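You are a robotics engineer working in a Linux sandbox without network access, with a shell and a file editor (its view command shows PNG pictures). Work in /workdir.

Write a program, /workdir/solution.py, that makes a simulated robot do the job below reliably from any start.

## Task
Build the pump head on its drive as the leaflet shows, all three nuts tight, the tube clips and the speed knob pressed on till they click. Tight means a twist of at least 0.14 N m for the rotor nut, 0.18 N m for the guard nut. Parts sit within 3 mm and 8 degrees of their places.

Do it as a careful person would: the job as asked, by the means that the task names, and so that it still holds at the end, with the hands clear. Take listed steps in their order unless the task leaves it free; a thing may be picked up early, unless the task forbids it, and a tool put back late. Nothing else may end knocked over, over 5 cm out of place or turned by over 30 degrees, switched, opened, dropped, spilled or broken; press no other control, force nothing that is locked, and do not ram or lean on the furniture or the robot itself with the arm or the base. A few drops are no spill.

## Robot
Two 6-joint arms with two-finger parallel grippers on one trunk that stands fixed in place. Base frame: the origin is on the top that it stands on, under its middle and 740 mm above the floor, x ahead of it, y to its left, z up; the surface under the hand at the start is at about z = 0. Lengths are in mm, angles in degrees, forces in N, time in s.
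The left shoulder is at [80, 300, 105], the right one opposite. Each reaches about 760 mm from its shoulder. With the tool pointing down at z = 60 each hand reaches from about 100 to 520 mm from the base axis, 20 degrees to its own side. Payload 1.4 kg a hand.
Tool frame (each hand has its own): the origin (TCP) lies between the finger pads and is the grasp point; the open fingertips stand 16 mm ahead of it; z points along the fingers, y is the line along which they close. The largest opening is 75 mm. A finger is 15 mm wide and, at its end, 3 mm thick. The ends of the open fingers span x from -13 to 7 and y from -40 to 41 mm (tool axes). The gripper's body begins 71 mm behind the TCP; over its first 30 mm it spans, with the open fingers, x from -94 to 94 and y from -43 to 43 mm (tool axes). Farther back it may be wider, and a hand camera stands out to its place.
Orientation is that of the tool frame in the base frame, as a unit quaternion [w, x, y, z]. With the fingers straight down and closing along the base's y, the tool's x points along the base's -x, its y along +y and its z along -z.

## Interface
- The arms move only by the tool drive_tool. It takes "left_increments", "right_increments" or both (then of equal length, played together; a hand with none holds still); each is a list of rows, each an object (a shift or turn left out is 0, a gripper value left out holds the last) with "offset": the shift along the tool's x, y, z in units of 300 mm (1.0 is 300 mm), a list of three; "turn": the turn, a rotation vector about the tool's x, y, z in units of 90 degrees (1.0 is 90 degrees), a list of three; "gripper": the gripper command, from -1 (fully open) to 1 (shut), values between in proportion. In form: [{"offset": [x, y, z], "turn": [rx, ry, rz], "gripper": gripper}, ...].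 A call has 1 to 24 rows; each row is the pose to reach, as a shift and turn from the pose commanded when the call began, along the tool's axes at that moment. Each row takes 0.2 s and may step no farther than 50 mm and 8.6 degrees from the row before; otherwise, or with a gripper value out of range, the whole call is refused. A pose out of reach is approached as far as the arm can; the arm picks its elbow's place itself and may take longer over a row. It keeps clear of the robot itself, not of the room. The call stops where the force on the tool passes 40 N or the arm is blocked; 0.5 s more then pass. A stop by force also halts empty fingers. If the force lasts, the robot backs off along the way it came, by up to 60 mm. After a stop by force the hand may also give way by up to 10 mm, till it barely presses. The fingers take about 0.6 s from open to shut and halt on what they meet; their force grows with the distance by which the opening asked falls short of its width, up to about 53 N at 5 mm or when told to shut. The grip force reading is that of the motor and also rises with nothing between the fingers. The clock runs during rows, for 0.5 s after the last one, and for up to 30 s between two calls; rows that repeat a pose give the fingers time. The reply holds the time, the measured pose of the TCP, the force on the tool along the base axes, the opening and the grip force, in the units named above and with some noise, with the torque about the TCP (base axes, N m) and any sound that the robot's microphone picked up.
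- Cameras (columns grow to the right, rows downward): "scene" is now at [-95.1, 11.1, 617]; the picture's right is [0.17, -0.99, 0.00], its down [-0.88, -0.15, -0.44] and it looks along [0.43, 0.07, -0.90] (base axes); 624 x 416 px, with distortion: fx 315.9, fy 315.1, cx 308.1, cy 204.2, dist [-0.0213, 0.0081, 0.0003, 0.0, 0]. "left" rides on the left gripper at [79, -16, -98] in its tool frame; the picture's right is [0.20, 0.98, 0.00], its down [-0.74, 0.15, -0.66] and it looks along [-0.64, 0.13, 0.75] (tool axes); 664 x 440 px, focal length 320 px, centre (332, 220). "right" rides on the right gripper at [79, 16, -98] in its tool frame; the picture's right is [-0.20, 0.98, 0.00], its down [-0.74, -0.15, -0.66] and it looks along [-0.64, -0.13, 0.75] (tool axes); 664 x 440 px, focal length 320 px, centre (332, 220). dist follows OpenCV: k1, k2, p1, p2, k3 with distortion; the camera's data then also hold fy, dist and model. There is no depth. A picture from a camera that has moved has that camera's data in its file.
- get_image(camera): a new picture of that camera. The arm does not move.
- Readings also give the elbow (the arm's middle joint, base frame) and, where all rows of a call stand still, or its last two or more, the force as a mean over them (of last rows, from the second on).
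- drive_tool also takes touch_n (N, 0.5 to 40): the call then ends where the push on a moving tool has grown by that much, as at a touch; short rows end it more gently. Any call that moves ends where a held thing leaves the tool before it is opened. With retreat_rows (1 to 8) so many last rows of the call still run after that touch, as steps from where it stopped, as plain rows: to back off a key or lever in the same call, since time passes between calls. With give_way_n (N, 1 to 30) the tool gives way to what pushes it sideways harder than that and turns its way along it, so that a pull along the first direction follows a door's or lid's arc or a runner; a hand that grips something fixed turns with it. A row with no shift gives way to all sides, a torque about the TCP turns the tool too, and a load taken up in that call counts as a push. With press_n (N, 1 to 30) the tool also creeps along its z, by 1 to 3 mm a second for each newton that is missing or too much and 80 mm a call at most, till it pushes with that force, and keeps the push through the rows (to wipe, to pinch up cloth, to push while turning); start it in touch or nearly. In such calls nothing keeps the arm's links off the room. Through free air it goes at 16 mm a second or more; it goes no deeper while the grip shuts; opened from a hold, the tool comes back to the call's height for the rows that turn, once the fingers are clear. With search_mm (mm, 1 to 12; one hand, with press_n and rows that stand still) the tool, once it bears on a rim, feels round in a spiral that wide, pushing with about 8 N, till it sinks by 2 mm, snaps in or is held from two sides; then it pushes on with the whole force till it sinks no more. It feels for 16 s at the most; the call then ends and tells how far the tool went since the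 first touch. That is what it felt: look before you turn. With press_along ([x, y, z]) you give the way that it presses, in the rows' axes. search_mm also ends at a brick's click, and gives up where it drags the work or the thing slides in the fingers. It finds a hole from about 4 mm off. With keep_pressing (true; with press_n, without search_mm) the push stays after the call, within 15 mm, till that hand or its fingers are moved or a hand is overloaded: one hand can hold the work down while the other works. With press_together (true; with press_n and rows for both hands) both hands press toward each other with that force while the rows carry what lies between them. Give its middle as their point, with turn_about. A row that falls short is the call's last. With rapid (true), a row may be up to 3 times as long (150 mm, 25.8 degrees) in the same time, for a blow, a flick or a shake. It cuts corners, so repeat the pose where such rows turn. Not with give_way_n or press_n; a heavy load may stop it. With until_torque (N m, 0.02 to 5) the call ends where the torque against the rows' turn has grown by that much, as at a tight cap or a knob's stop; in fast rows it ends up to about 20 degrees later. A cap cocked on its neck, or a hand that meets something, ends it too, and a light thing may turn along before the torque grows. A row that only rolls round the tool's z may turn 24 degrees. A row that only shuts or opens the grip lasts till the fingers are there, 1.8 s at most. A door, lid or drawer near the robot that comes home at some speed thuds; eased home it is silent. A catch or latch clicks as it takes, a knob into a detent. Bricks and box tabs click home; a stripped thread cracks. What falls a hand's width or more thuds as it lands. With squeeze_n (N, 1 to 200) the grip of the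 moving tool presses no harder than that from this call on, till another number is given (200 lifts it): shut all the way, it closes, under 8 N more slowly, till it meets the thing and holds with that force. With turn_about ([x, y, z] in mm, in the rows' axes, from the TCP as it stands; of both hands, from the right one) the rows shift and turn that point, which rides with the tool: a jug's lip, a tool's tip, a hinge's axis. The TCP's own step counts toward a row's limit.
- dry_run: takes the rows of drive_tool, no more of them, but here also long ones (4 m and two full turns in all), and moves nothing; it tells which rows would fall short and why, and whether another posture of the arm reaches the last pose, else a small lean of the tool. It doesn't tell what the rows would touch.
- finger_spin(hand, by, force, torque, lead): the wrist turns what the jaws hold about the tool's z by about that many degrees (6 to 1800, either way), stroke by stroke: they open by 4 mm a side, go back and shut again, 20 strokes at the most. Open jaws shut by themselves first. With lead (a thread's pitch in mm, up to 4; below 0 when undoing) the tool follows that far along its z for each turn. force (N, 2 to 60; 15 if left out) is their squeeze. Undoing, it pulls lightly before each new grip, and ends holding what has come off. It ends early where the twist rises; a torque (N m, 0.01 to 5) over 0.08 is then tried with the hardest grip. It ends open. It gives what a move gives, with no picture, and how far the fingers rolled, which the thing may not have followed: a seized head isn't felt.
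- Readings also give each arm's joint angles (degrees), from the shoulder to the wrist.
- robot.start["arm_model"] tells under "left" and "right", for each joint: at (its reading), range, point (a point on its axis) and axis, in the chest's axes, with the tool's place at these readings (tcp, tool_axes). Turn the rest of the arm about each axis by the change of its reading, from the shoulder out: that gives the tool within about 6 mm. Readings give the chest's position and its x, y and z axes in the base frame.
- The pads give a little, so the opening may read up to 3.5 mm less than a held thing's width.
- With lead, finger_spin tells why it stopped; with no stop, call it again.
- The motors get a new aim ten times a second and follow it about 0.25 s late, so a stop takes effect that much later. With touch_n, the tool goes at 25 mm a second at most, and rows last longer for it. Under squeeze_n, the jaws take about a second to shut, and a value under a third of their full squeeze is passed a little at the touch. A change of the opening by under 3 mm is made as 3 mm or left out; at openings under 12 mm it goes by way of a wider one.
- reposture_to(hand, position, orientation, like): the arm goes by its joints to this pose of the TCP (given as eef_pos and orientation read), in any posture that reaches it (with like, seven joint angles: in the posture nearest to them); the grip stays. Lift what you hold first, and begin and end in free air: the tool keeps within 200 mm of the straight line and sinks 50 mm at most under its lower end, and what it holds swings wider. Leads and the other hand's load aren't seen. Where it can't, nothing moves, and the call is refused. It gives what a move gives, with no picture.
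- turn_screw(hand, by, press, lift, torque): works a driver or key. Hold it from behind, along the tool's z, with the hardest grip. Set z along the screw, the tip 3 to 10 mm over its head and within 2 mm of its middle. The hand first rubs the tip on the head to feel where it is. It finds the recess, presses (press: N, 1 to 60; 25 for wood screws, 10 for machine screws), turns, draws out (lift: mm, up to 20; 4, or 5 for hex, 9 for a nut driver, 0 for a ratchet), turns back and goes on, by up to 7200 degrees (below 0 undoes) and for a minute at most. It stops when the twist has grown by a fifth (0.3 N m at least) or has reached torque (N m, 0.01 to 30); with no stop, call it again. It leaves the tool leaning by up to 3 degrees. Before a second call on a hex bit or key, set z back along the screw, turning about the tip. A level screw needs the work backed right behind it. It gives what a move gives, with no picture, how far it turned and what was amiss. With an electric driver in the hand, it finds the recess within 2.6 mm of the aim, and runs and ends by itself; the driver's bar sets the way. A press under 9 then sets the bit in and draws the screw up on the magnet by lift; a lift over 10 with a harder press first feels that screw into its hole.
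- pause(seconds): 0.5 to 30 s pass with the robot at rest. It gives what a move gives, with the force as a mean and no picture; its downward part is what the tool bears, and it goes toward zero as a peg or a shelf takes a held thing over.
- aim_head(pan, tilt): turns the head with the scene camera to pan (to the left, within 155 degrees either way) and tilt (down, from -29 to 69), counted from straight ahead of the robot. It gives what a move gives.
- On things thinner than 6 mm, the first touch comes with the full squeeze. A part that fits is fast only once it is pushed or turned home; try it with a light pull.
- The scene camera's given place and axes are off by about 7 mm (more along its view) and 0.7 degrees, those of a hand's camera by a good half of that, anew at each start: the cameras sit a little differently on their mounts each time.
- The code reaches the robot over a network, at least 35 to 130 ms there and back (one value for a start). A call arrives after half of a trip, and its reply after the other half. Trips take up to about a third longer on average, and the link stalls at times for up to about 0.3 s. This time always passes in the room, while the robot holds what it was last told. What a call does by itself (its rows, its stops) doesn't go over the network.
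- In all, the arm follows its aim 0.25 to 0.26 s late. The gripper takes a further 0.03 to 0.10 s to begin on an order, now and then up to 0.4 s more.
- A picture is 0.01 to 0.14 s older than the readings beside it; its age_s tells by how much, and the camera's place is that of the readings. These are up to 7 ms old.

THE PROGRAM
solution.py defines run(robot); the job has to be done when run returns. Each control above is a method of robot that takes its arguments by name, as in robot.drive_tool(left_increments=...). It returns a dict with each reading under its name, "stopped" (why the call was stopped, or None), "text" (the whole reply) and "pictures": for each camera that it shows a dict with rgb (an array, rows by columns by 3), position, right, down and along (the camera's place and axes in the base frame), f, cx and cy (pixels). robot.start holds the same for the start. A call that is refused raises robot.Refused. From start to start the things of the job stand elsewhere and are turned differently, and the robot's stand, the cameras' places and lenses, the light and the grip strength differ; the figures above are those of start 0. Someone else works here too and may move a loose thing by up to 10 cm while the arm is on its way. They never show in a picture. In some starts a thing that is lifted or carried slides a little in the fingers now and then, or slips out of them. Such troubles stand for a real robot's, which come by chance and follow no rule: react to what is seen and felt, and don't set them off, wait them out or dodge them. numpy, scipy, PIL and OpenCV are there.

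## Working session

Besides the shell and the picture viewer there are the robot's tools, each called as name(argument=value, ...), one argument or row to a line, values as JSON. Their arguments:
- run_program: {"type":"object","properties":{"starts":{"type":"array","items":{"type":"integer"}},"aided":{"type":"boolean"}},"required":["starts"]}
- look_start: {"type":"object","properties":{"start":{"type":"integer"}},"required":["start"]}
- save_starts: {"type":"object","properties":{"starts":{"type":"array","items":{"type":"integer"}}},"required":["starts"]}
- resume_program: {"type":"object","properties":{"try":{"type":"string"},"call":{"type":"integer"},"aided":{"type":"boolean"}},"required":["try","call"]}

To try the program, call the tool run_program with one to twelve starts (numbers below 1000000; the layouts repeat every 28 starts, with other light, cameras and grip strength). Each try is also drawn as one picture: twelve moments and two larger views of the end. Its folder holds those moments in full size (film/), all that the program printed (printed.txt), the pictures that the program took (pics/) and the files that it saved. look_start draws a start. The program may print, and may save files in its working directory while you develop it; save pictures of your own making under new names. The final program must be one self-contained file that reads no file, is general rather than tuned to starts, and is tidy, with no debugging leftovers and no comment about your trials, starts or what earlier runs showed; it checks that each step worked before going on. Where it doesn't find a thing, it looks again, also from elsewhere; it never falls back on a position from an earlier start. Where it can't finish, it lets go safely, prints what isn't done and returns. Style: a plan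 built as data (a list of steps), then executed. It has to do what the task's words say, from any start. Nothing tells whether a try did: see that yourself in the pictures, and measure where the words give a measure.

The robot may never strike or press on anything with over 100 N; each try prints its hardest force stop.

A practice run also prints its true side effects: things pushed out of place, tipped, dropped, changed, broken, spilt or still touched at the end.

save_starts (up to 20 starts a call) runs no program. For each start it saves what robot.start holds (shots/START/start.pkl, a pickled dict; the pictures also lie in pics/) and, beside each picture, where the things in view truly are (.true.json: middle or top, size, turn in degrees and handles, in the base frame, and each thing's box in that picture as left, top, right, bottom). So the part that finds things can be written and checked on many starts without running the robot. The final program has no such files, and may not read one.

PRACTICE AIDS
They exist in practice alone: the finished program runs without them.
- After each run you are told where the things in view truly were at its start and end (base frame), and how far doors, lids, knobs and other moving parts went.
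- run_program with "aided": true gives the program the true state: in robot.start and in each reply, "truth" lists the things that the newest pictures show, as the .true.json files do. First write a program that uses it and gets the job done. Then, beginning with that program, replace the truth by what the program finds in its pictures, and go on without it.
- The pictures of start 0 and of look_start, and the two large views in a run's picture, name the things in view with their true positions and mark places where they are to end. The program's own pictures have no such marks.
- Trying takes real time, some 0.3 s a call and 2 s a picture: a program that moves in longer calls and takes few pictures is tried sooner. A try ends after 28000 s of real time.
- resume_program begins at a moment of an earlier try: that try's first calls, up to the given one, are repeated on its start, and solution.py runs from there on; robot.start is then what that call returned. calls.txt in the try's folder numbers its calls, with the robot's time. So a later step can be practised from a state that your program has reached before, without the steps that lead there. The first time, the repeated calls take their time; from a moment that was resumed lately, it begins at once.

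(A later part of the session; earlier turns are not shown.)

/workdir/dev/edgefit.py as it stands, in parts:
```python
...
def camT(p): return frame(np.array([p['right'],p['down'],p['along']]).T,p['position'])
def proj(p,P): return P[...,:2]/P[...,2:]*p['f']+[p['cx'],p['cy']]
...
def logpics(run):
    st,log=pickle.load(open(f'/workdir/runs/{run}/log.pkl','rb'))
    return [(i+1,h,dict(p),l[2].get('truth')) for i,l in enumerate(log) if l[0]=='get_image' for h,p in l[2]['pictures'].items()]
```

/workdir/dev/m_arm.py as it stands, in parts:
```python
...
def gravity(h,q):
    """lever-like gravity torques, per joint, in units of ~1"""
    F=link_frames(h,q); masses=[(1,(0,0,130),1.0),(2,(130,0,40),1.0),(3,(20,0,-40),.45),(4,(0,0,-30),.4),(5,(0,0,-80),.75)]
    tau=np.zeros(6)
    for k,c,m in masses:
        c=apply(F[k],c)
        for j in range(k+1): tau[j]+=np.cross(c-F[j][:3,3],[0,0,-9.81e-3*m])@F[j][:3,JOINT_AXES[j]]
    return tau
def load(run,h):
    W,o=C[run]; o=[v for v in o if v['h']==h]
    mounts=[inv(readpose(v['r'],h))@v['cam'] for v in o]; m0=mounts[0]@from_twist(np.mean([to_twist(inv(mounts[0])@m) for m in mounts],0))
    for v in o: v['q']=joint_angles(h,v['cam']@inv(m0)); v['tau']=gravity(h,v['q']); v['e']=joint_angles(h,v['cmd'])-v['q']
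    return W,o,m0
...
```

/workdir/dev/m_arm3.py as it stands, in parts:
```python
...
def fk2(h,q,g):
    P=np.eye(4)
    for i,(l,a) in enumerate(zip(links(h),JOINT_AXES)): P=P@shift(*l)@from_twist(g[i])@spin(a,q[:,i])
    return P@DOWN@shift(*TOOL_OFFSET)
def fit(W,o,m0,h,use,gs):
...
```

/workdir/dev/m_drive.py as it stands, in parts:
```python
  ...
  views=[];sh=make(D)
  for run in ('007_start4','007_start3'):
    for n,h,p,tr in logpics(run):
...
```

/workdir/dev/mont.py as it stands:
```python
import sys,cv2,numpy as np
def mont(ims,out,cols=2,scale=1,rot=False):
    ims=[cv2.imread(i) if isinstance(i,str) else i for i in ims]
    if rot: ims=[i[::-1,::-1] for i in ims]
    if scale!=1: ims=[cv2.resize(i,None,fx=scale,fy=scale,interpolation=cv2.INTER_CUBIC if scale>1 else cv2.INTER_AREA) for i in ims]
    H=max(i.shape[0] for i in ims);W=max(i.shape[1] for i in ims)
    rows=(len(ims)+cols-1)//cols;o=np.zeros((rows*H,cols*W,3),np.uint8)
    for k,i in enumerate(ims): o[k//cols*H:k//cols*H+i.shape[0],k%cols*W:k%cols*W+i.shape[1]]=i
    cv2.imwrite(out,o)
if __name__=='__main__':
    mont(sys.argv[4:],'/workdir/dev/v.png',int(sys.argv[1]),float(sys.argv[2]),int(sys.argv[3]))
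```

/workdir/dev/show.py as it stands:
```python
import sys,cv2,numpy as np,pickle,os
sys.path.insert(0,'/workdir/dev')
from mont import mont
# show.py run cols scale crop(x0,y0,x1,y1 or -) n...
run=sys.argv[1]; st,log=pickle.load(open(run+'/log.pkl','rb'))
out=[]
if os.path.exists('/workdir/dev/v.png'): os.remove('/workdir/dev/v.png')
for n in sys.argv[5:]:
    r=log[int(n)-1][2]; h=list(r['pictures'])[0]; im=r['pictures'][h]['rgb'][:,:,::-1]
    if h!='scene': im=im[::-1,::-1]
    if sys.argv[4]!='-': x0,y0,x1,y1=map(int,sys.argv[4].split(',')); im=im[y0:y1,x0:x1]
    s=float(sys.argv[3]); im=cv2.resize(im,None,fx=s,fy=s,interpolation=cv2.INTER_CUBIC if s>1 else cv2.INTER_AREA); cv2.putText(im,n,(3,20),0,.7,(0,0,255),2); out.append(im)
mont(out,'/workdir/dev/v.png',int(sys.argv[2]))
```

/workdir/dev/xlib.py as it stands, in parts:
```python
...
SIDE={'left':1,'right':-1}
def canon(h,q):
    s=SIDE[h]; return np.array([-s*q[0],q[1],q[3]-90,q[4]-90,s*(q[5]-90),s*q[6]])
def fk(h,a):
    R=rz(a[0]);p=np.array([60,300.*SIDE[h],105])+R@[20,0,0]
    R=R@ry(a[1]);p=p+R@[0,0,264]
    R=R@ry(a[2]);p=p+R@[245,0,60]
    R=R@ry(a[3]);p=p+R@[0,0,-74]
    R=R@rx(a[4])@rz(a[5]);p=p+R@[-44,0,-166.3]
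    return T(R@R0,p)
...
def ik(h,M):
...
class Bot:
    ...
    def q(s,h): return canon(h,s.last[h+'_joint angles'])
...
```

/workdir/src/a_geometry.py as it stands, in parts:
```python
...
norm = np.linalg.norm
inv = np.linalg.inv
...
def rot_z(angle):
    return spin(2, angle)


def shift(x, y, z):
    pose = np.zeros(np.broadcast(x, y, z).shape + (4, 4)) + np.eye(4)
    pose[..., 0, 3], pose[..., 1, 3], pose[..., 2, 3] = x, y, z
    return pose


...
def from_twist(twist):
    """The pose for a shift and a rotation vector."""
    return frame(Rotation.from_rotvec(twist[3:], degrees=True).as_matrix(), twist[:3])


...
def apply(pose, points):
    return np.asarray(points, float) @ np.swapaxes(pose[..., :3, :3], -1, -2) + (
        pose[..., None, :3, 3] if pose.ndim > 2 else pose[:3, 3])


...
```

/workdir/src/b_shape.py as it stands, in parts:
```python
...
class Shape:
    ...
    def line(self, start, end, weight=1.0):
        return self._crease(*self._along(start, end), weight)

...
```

```bash
cd /workdir && cat > dev/a9.py <<'E'
import sys; sys.path.insert(0,'/workdir/dev')
from xlib import *
st,log=pickle.load(open('runs/009_start14/log.pkl','rb'))
D=[l for l in log if l[0]=='drive_tool' and 'left_increments' in l[1] and 'right_increments' in l[1]]
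print(len(D),[i for i,l in enumerate(log) if l[0]=='get_image'])
for h in SIDE:
    c=np.array([ik(h,l[3][h]) for l in D]); q=np.array([canon(h,l[2][h+'_joint angles']) for l in D])
    e=q-c
    for nm,s in (('rand',slice(0,90)),('d1.5',slice(90,102)),('d1.0',slice(102,114)),('ramp',slice(114,126))):
        p=np.array([fk(h,a)[:3,3]-fk(h,b)[:3,3] for a,b in zip(q[s],c[s])])
        print(h,nm,e[s].mean(0),e[s].std(0),p.std(0))
    if h=='left':
        for j in (0,1,2,3):
            print(j,[(round(float(a),1),round(float(b),1)) for a,b in zip(c[:45,j]-c[0,j],q[:45,j]-c[0,j])])
E
python dev/a9.py
```

```text
126 [3, 6, 9, 12, 15]
left rand [-0.12 -0.28  0.53 -0.67 -0.09  0.37] [0.21 0.3  0.26 0.22 0.23 0.22] [1.21 1.05 1.78]
left d1.5 [-0.12 -0.28  0.62 -0.83 -0.18  0.28] [0.08 0.16 0.22 0.13 0.11 0.09] [0.74 0.49 0.45]
left d1.0 [-0.1  -0.26  0.53 -0.69 -0.08  0.32] [0.11 0.12 0.13 0.15 0.19 0.1 ] [0.37 0.48 0.5 ]
left ramp [ 0.07  0.02  0.2  -0.41  0.04  0.53] [0.1  0.1  0.14 0.12 0.13 0.2 ] [0.44 0.5  0.41]
0 [(0.0, -0.2), (0.1, -0.2), (0.5, 0.2), (0.5, 0.1), (-0.1, -0.1), (-0.1, -0.1), (0.0, -0.0), (-0.5, -0.2), (1.5, 0.9), (2.4, 2.1), (2.0, 1.8), (0.9, 1.1), (0.2, 0.3), (0.4, 0.4), (-0.2, -0.2), (-0.4, -0.4), (-0.5, -0.4), (1.5, 1.1), (1.1, 0.8), (0.7, 0.9), (1.7, 1.5), (1.9, 1.8), (2.1, 1.8), (1.5, 1.6), (-0.7, -0.4), (-1.9, -1.6), (-1.4, -1.5), (-1.1, -1.2), (-1.3, -1.2), (-1.6, -1.5), (-0.6, -1.1), (0.6, 0.2), (0.2, 0.1), (0.9, 0.6), (2.7, 2.3), (1.5, 1.6), (0.9, 1.1), (0.4, 0.4), (0.3, 0.2), (0.0, -0.0), (-0.8, -0.9), (-0.4, -0.9), (-0.7, -0.7), (-2.7, -2.8), (-2.1, -2.3)]
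1 [(0.0, -0.3), (-0.8, -0.6), (-1.5, -1.1), (-1.0, -1.1), (-1.1, -1.2), (-0.9, -1.2), (-0.3, -1.1), (-1.5, -1.4), (-1.1, -1.4), (-0.9, -1.4), (-1.0, -1.4), (-0.4, -1.0), (-1.5, -1.7), (-2.1, -2.3), (-1.5, -2.2), (-1.2, -1.8), (-0.2, -0.4), (-1.4, -1.1), (-1.1, -1.3), (-1.1, -1.4), (-0.1, -0.9), (0.2, -0.5), (-0.0, -0.4), (-0.3, -0.5), (-0.5, -0.5), (-0.9, -0.8), (1.2, 0.6), (-0.2, -0.1), (-1.3, -1.2), (-1.2, -1.3), (-0.5, -1.3), (-2.5, -2.3), (-2.2, -2.3), (-1.7, -2.1), (-1.4, -1.9), (-3.2, -3.2), (-1.5, -2.3), (-2.5, -2.3), (-1.6, -2.1), (-1.4, -1.6), (-0.7, -1.2), (-1.1, -1.2), (-0.4, -1.1), (-0.2, -0.7), (1.8, 1.3)]
2 [(0.0, 0.5), (2.0, 2.1), (2.6, 2.6), (2.5, 2.7), (2.4, 2.7), (2.0, 2.7), (1.3, 2.4), (0.6, 1.4), (1.7, 1.9), (1.5, 2.0), (0.8, 1.8), (0.7, 1.7), (0.1, 1.2), (0.4, 1.1), (0.6, 1.1), (0.5, 1.1), (-0.4, 0.0), (-1.1, -0.7), (-1.4, -0.7), (-2.0, -1.2), (-1.5, -1.1), (-1.5, -1.0), (-1.5, -1.0), (-1.5, -1.0), (-1.4, -1.0), (-1.7, -1.1), (-0.2, 0.1), (-0.6, 0.0), (-0.8, -0.3), (-0.9, -0.3), (-0.7, -0.1), (-0.9, -0.3), (-1.9, -1.0), (-1.9, -1.2), (-1.3, -1.0), (-1.1, -0.7), (0.3, 0.5), (0.5, 0.6), (1.3, 1.4), (0.6, 1.2), (0.5, 1.2), (0.3, 1.0), (0.6, 1.0), (1.7, 2.2), (2.0, 2.5)]
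3 [(0.0, -0.3), (2.1, 1.1), (1.8, 1.1), (3.6, 2.8), (1.2, 0.7), (1.1, 0.5), (3.0, 1.9), (2.6, 2.0), (2.0, 1.5), (2.1, 1.5), (1.5, 1.1), (0.6, -0.0), (0.6, -0.3), (2.6, 1.4), (2.0, 1.5), (1.8, 1.3), (1.6, 1.3), (1.0, 0.7), (1.2, 0.6), (1.1, 0.6), (1.1, 0.4), (0.8, 0.1), (-0.0, -0.6), (0.1, -0.6), (-0.6, -1.1), (-2.4, -2.8), (-0.8, -1.8), (-1.4, -2.0), (-0.8, -1.7), (-0.7, -1.5), (-1.3, -2.1), (-2.3, -2.7), (-1.3, -2.3), (-1.9, -2.5), (-1.5, -2.4), (-2.0, -2.6), (-0.4, -1.2), (-0.4, -1.1), (-0.8, -1.3), (1.4, 0.6), (3.3, 2.3), (2.9, 2.3), (2.5, 1.8), (1.0, 0.2), (-0.3, -0.9)]
right rand [-0.05 -0.1  -0.06  0.02  0.22  0.13] [0.17 0.31 0.28 0.25 0.24 0.22] [1.33 1.18 1.69]
right d1.5 [ 0.   -0.16  0.02 -0.07  0.09  0.06] [0.1  0.09 0.2  0.23 0.09 0.1 ] [0.36 0.68 0.59]
right d1.0 [ 0.   -0.12 -0.05  0.02  0.18  0.06] [0.08 0.1  0.16 0.18 0.1  0.09] [0.47 0.5  0.59]
right ramp [ 0.16  0.1  -0.3   0.26  0.5   0.38] [0.09 0.12 0.17 0.13 0.12 0.11] [0.3  0.39 0.37]
```

```bash
cd /workdir && python dev/show.py runs/009_start14 2 1.3 - 4 7 10 13 16 && ls dev/v.png
```

```text
dev/v.png
```

View /workdir/dev/v.png

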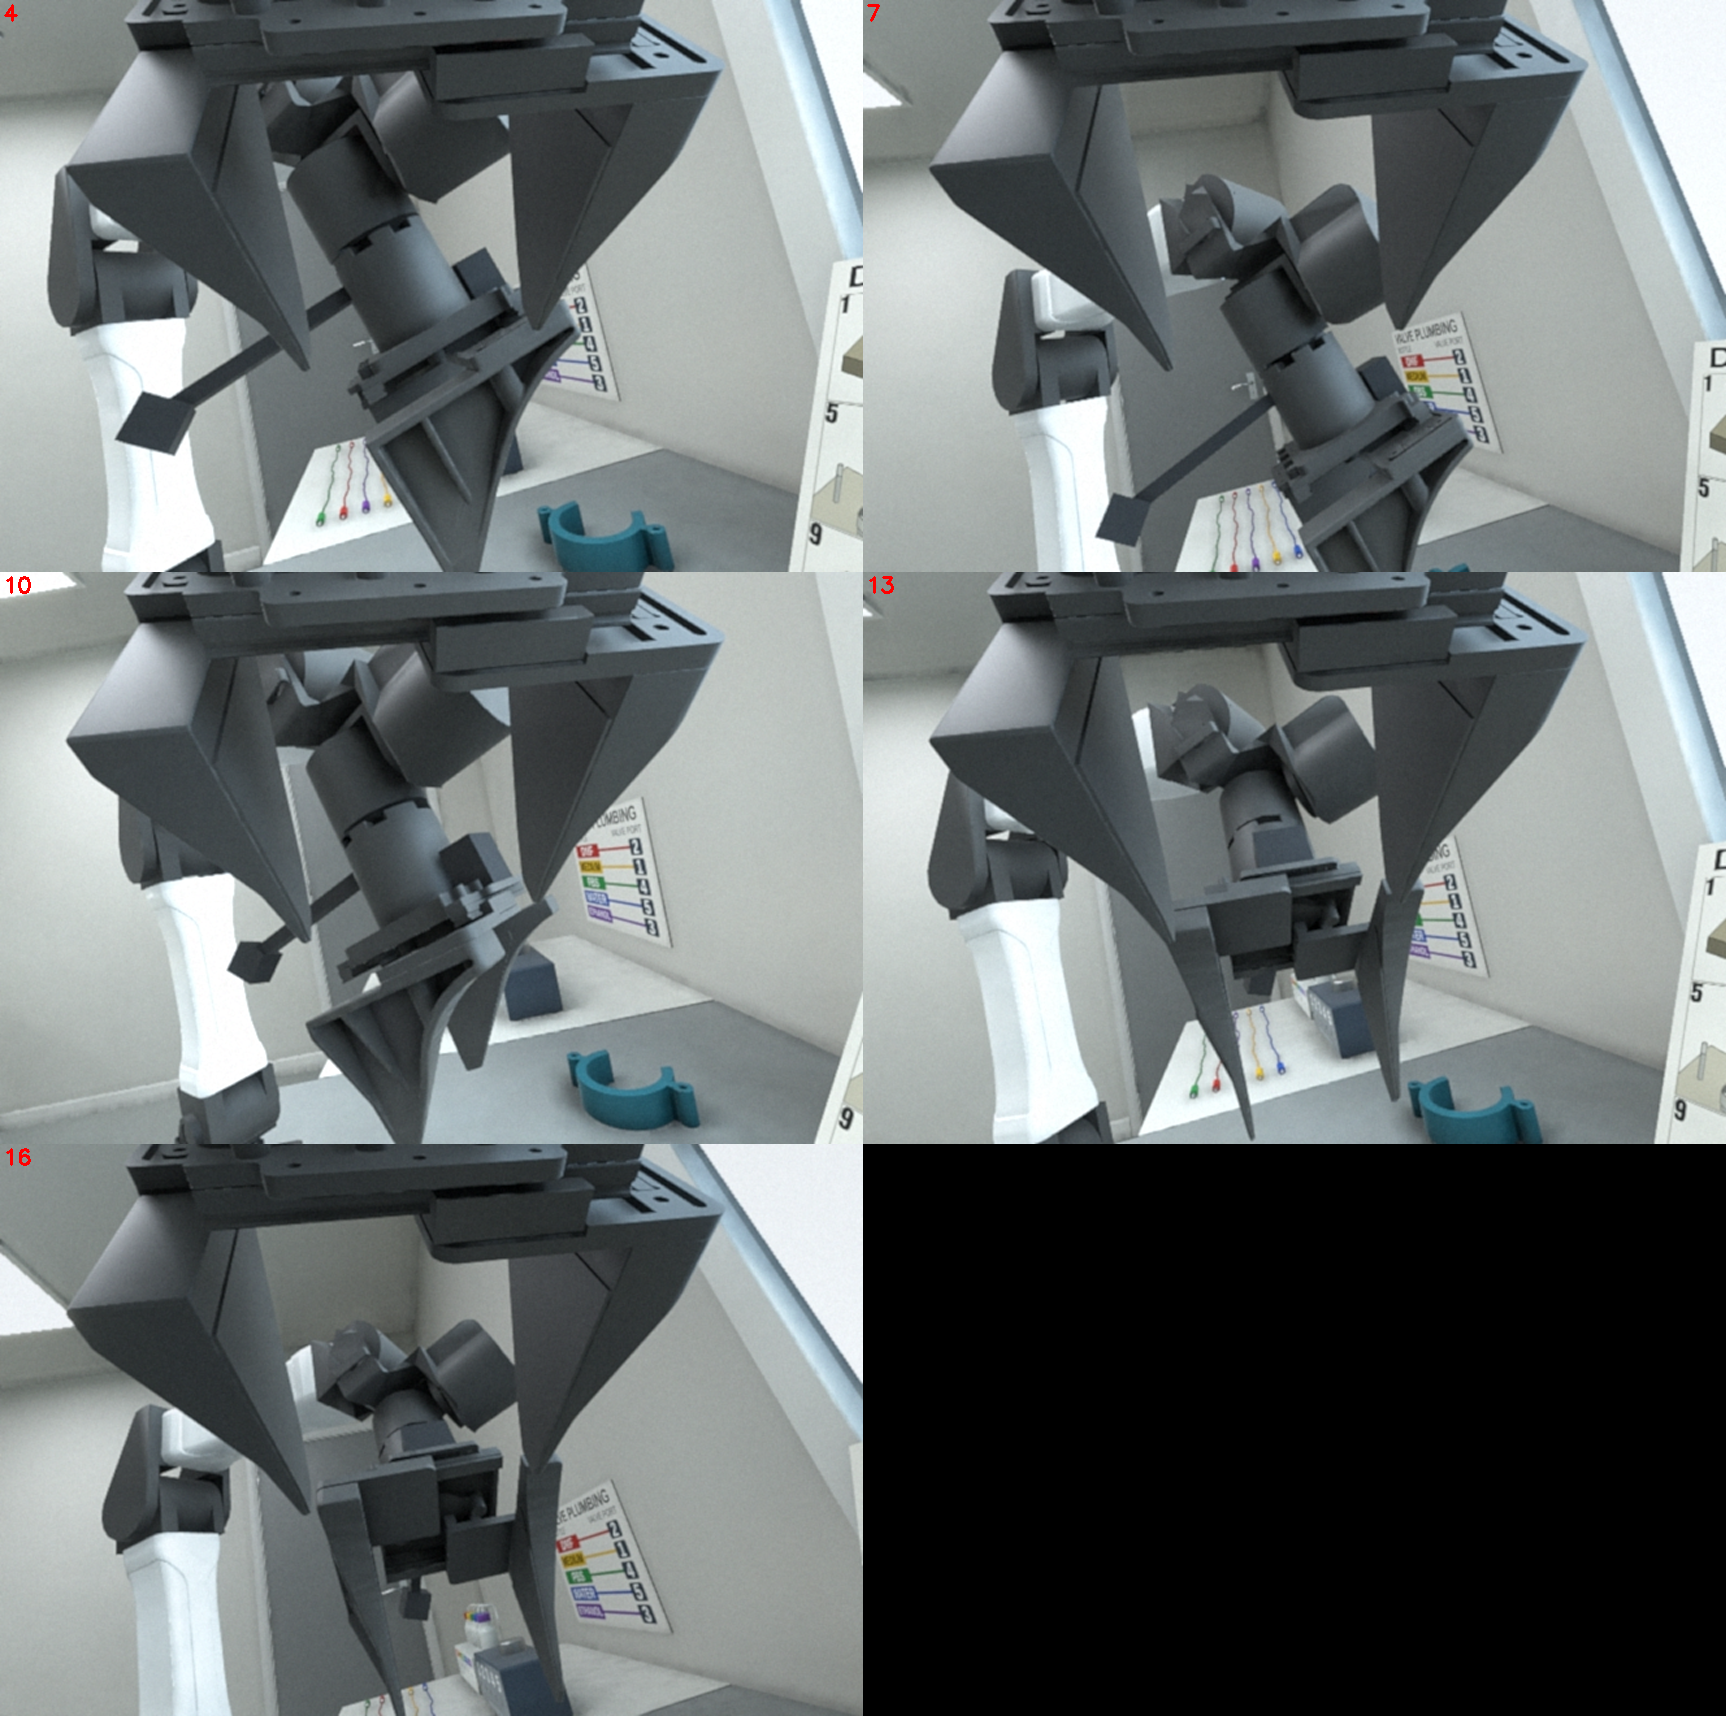

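```bash
cd /workdir/dev && cat m_arm2.py | head -12 && cat > m_grip.py <<'E'
from m_arm import *
from m_arm2 import feats
src=open('m_arm3.py').read().split('data=[')[0]; exec(src)
def G(bt=0,br=0,lt=0,lr=0): return [[bt]*3+[br]*3]+[[lt]*3+[lr]*3]*5
cal={}
for h in SIDE:
    W,o,m0=load('008_start14',h); x,R,ev,n=fit(W,o,m0,h,('off','flex'),G(bt=6,br=.4)); cal[h]=(x,m0,W); print(h,x[:n+15],R.std(0))
pickle.dump(cal,open('cal14.pkl','wb'))
E
python m_grip.py
```

```text
from m_arm import *
def feats(o,use):
    q=np.array([v['q'] for v in o]);tau=np.array([v['tau'] for v in o]);e=np.array([v['e'] for v in o])
    F={'off':(q*0+1,3),'flex':(tau,1.5),'lash':(np.tanh(tau/.1),1),'dir':(np.tanh(e/.15),1),'gain':((q-[0,20,0,-30,0,0])/60,1),'sin':(np.sin(np.radians(q)),1),'cos':(np.cos(np.radians(q)),1),'sin2':(np.sin(np.radians(2*q)),1),'cos2':(np.cos(np.radians(2*q)),1)}
    return q,[F[u] for u in use]
def fit(W,o,m0,h,use,geo=0):
    q,F=feats(o,use); Mi=inv(np.array([v['M'] for v in o])); n=6*len(F)
    L=np.array([np.linalg.cholesky(inv(inv(v['H'])*1.0+np.diag([.1,.1,.1,.04,.04,.04])**2)).T for v in o])
    sig=np.r_[np.concatenate([[s]*6 for f,s in F]),[3]*3,[.5]*3,.4,.4,.4,[geo+1e-4]*3,[geo/4+1e-4]*3]
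    def err(x):
        qq=q+sum(f*x[6*i:6*i+6] for i,(f,s) in enumerate(F)); B=shift(*arm_base(h))
        return to_twist(Mi@inv(B@from_twist(x[n+9:])@inv(B)@tool_pose(h,qq)@m0@from_twist(x[n:n+6]))@W@shift(x[n+6],x[n+7],0)@rot_z(x[n+8]))
left [ 0.3   0.11 -0.63  2.13 -1.25 -0.3   0.    0.05  0.14  0.17  0.98 -0.   -5.34  3.33  1.55 -0.63 -0.08  0.35  0.01 -0.03  0.23  7.79  1.43 -4.23  0.07 -0.92  0.01] [0.58 0.64 0.31 0.09 0.08 0.13]
right [-0.05 -0.25 -0.14 -2.35  0.7  -4.06 -0.    0.04  0.09  0.21  0.34  0.   -2.04  2.23 -3.57 -0.12 -0.23  0.11 -0.02  0.04  0.08 -8.59 -4.43  2.9  -0.55 -0.38 -0.  ] [0.43 0.46 0.25 0.09 0.09 0.12]
```

```bash
cd /workdir/dev && cat > m_grip2.py <<'E'
from m_arm import *
exec(open('m_arm3.py').read().split('data=[')[0])
cal=pickle.load(open('cal14.pkl','rb'))
st,log=pickle.load(open('../runs/009_start14/log.pkl','rb'))
def canon(h,q):
    s=SIDE[h]; return np.array([-s*q[0],q[1],q[3]-90,q[4]-90,s*(q[5]-90),s*q[6]])
def true_tool(h,r):
    x,m0,W=cal[h]; q=canon(h,r[h+'_joint angles']); q=q+x[:6]+x[6:12]*gravity(h,q); n=12
    Wd=W@shift(x[n+6],x[n+7],0)@rot_z(x[n+8])
    T=inv(Wd)@fk2(h,q[None],x[n+9:].reshape(6,6))[0]
    return T,T@m0@from_twist(x[n:n+6]),q
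V=[]
for i,l in enumerate(log):
    if l[0]=='get_image':
        r=log[i-1][2]; p=l[2]['pictures']['right']; L,Lc,q=true_tool('left',r); R,Rc,_=true_tool('right',r); V.append((p,inv(Rc)@L,inv(L)@Lc,q))
if __name__=='__main__':
  out=[]
  for p,M,mc,q in V[:4]:
    im=cv2.resize(np.clip(p['rgb'][:,:,::-1]*1.6,0,255).astype('u1'),None,fx=2,fy=2,interpolation=cv2.INTER_CUBIC)
    def ln(a,b,c): u=proj(p,apply(M,[a,b]))*2+.5; cv2.line(im,tuple(u[0].astype(int)),tuple(u[1].astype(int)),c,1,cv2.LINE_AA)
    ln((0,0,0),(0,0,-166),(0,0,255)); ln((-44,0,0),(-44,0,-166),(0,255,0)); ln((0,0,0),mc[:3,3],(255,0,0))
    for y in (-37.5,37.5):
        ln((-13,y,16),(7,y,16),(0,255,255)); ln((-94,y,-71),(94,y,-71),(0,255,255)); ln((0,y,0),(0,y,-71),(0,255,255))
    out.append(im[::-1,::-1][:880,150:1050])
  mont(out,'v.png',2)
E
python m_grip2.py
```

```text
(no output)
```

View /workdir/dev/v.png

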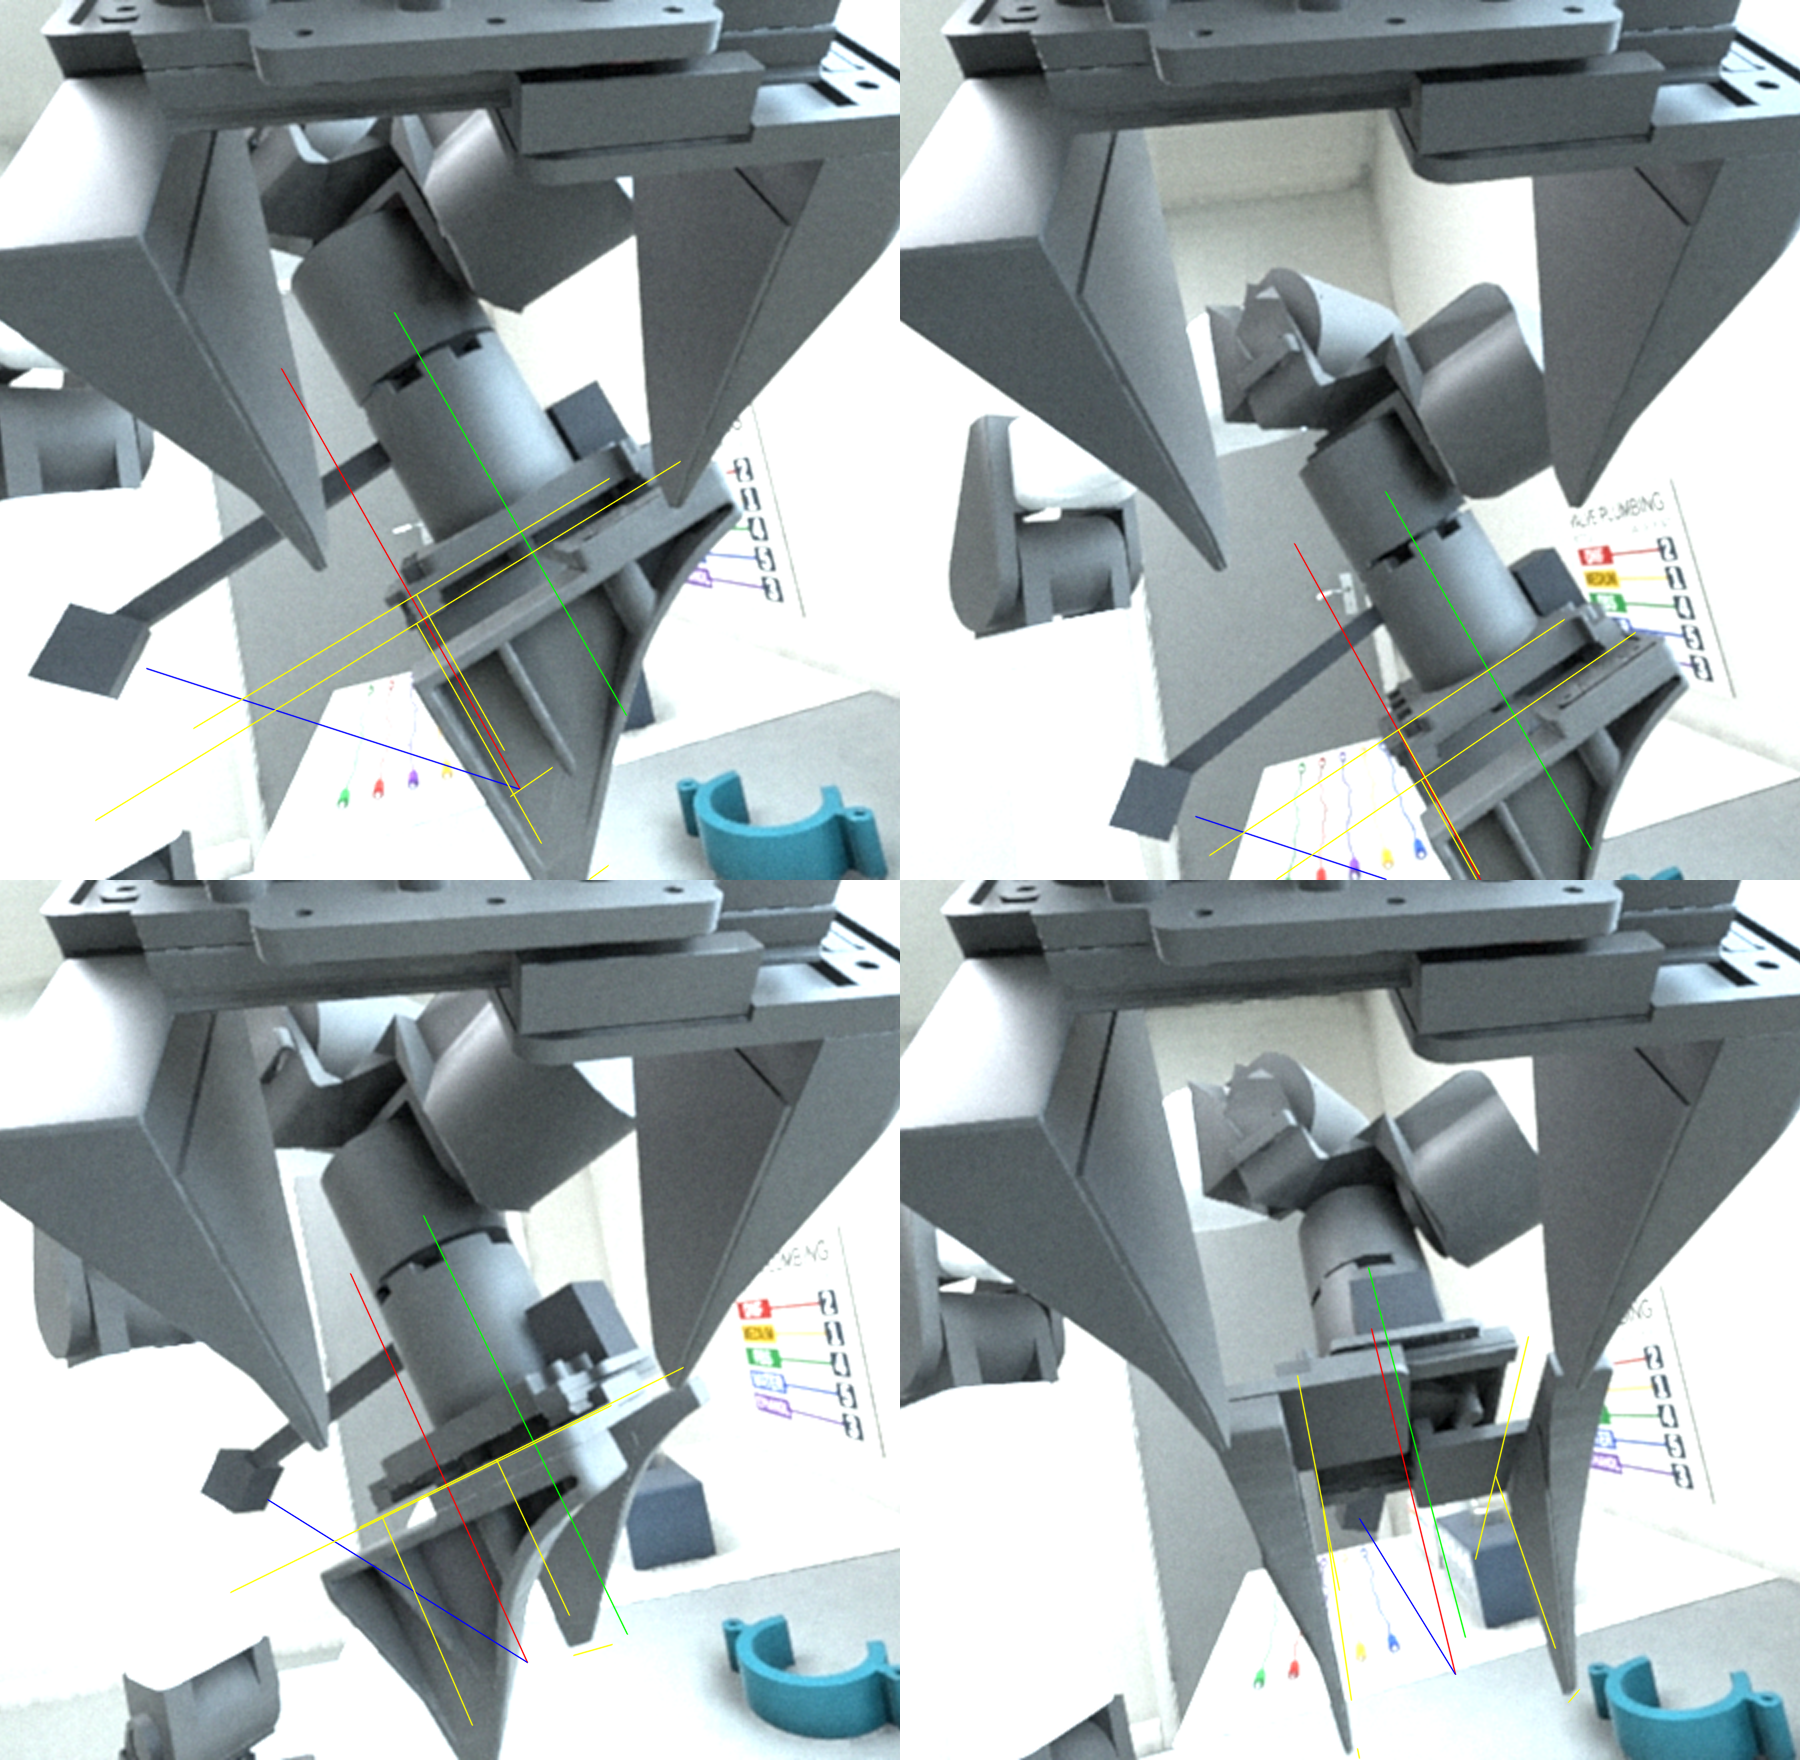

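```bash
cd /workdir/dev && cat > zoom.py <<'E'
from edgefit import *
def crops(spec,size=440):
    out=[]
    for run,name,ns in spec:
        for n,h,p,tr in logpics(run):
            if n not in ns: continue
            ts=[t for t in tr if name in t['name']]
            if not ts: print('none',run,n); continue
            C=inv(camT(p)); t=min(ts,key=lambda t: norm(proj(p,apply(C,t['centre']))-[332,150])); P=apply(C,t['centre']); u=proj(p,P); r=int(max(t['size'])*.75*320/P[2]+18)
            im=cv2.getRectSubPix(p['rgb'],(2*r,2*r),(float(u[0]),float(u[1])))[::-1,::-1,::-1]
            im=cv2.resize(im,(size,size),interpolation=cv2.INTER_CUBIC); im=(255*(im/255.)**.75).astype('u1'); cv2.putText(im,f'{name} {n}',(3,20),0,.6,(0,0,255),2); out.append(im)
    return out
if __name__=='__main__':
    print(logpics('006_start22')[0][3][:3])
    mont(crops([('006_start22','rotor',(6,8,10)),('007_start3','plate',(3,5,7)),('006_start22','roller',(39,41)),('006_start22','rotor nut',(46,48)),('006_start22','guard nut',(53,55)),('007_start4','clip',(41,43)),('007_start3','clip',(35,37,39,41))]),'v.png',4)
E
python zoom.py
```

```text
[{'name': 'pump drive', 'centre': [376.0, 74.0, 57.0], 'size': [225.0, 140.0, 113.0], 'yaw': -74.0, 'tilt': 0, 'foot_top_z': [0.0, 113.0]}, {'name': 'pump rotor', 'centre': [235.0, 279.0, 17.0], 'size': [50.0, 50.0, 34.0], 'yaw': 25.0, 'tilt': 0, 'foot_top_z': [0.0, 34.0]}, {'name': 'rotor plate', 'centre': [228.0, 358.0, 4.0], 'size': [50.0, 50.0, 8.0], 'yaw': -173.0, 'tilt': 0, 'foot_top_z': [0.0, 8.0]}]
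```

View /workdir/dev/v.png

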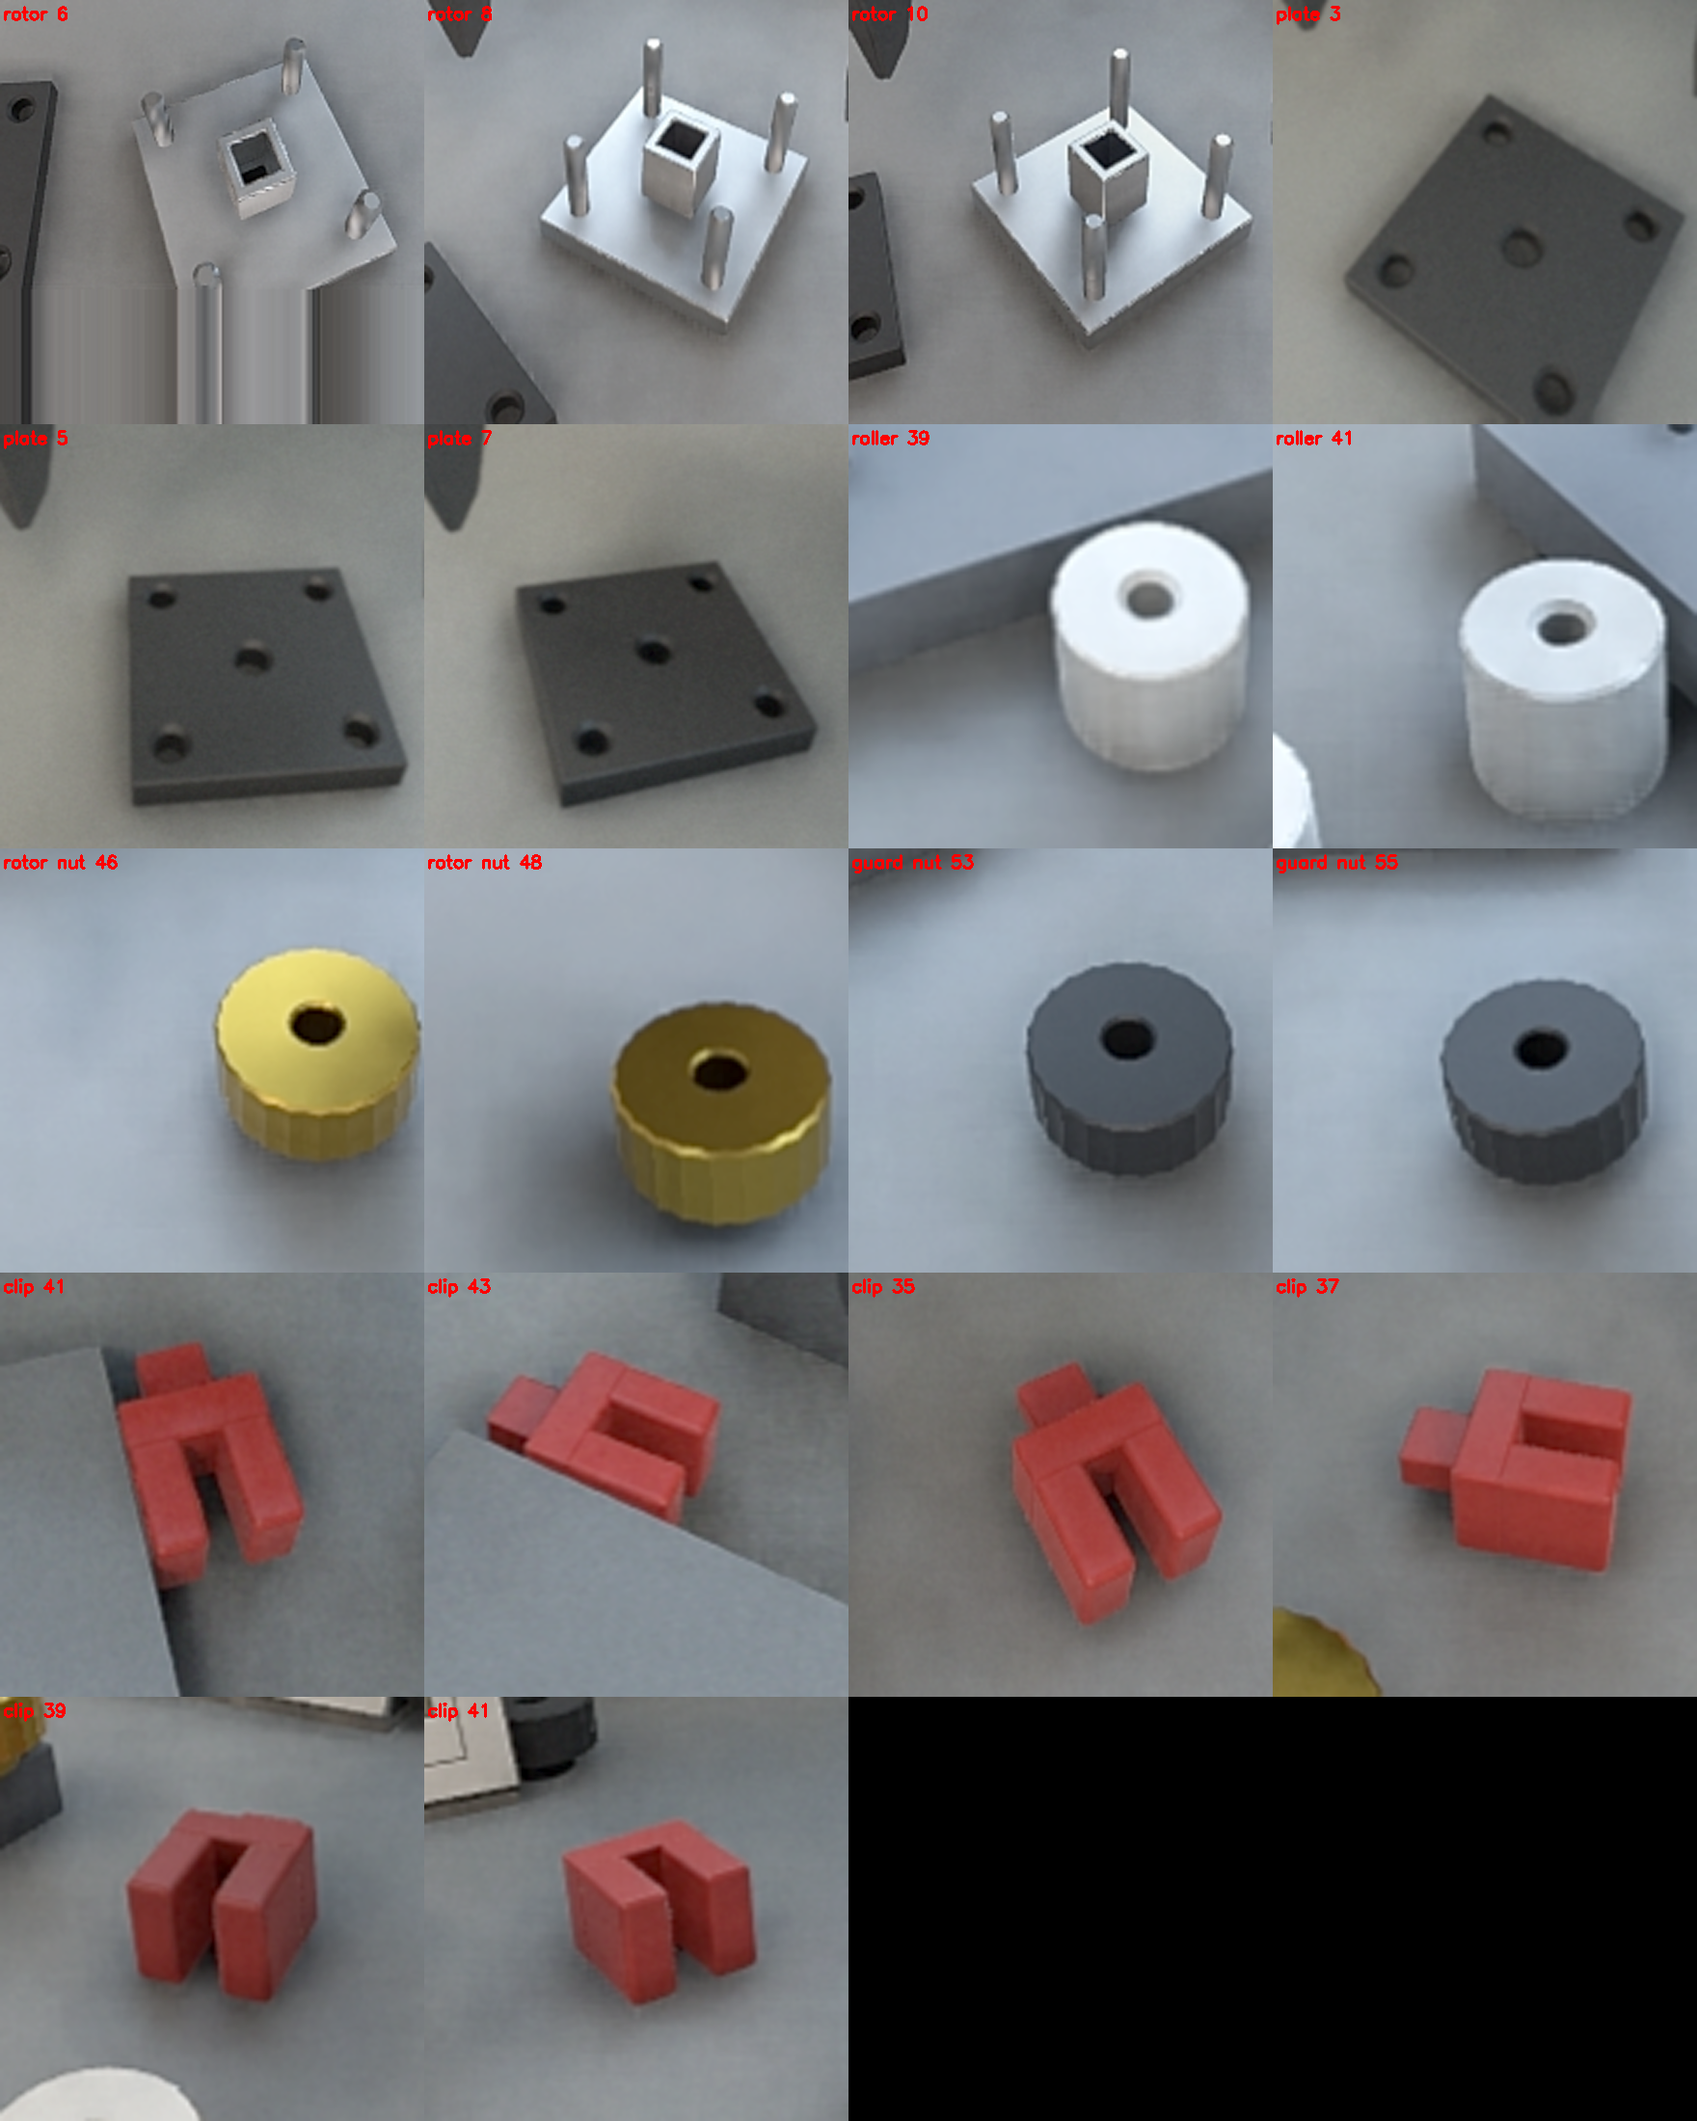

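```bash
cd /workdir/dev && cat > z2.py <<'E'
from zoom import *
for s in range(28):
    T={}
    for f in glob.glob(f'../shots/{s}/**/*.true.json',recursive=True):
        j=json.load(open(f)); j=j if isinstance(j,list) else j['things']
        for t in j: T[t['name'],tuple(t['centre'])]=t
    print(s,[(t['name'],t['centre'],t['size'],t['tilt']) for t in T.values() if (t['tilt']>3 and 'clip' not in t['name'] and 'leaflet' not in t['name']) or ('clip' in t['name'] and abs(t['tilt']-90)>3)])
print({t['name'] for t in T.values()})
print([(n,h,[t['name'] for t in tr if 'guard'==t['name'][-5:]]) for n,h,p,tr in logpics('007_start3')])
mont(crops([('007_start4','knob',(50,52,54)),('007_start3','knob',(44,46,48,50)),('006_start22','track',(2,4)),('007_start4','track',(6,8,10))]),'v.png',4)
E
python z2.py
```

```text
0 []
1 []
2 []
3 [('speed knob', [493.0, -45.0, 13.0], [26.0, 26.0, 20.0], 90)]
4 []
5 [('rotor nut', [489.0, -267.0, 11.0], [27.0, 27.0, 16.0], 42), ('guard nut', [398.0, -367.0, 13.0], [27.0, 27.0, 16.0], 90)]
6 []
7 [('speed knob', [454.0, -327.0, 10.0], [26.0, 26.0, 20.0], 180)]
8 []
9 []
10 [('roller', [349.0, -88.0, 10.0], [22.0, 22.0, 18.0], 90)]
11 [('rotor nut', [288.0, -63.0, 8.0], [27.0, 27.0, 16.0], 180), ('guard nut', [466.0, -232.0, 13.0], [27.0, 27.0, 16.0], 90)]
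12 [('rotor nut', [356.0, -359.0, 13.0], [27.0, 27.0, 16.0], 90)]
13 [('guard nut', [418.0, -353.0, 12.0], [27.0, 27.0, 16.0], 62), ('speed knob', [279.0, -316.0, 13.0], [26.0, 26.0, 20.0], 87)]
14 []
15 []
16 []
17 [('roller', [473.0, -268.0, 10.0], [22.0, 22.0, 18.0], 90)]
18 []
19 [('speed knob', [295.0, -85.0, 13.0], [26.0, 26.0, 20.0], 87)]
20 [('roller', [258.0, -252.0, 10.0], [22.0, 22.0, 18.0], 90)]
21 [('roller', [465.0, -262.0, 10.0], [22.0, 22.0, 18.0], 90)]
22 []
23 []
24 []
25 []
26 []
27 []
{'pump drive', 'rotor plate', 'roller', 'red tube clip', 'pump rotor', 'collection tube', 'guard nut', 'speed knob', 'rotor guard', 'blue tube clip', 'rotor nut', 'tube track'}
[(3, 'left', ['rotor guard']), (5, 'left', ['rotor guard']), (7, 'left', ['rotor guard']), (11, 'left', ['rotor guard']), (14, 'left', ['rotor guard']), (16, 'left', ['rotor guard']), (18, 'left', ['rotor guard']), (20, 'left', ['rotor guard']), (22, 'left', ['rotor guard']), (24, 'left', ['rotor guard']), (26, 'left', ['rotor guard']), (30, 'right', ['rotor guard']), (32, 'right', ['rotor guard']), (35, 'right', ['rotor guard']), (37, 'right', ['rotor guard']), (39, 'right', ['rotor guard']), (41, 'right', ['rotor guard']), (44, 'right', ['rotor guard']), (46, 'right', ['rotor guard']), (48, 'right', ['rotor guard']), (50, 'right', ['rotor guard']), (53, 'right', ['rotor guard']), (55, 'right', ['rotor guard']), (57, 'right', ['rotor guard'])]
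```

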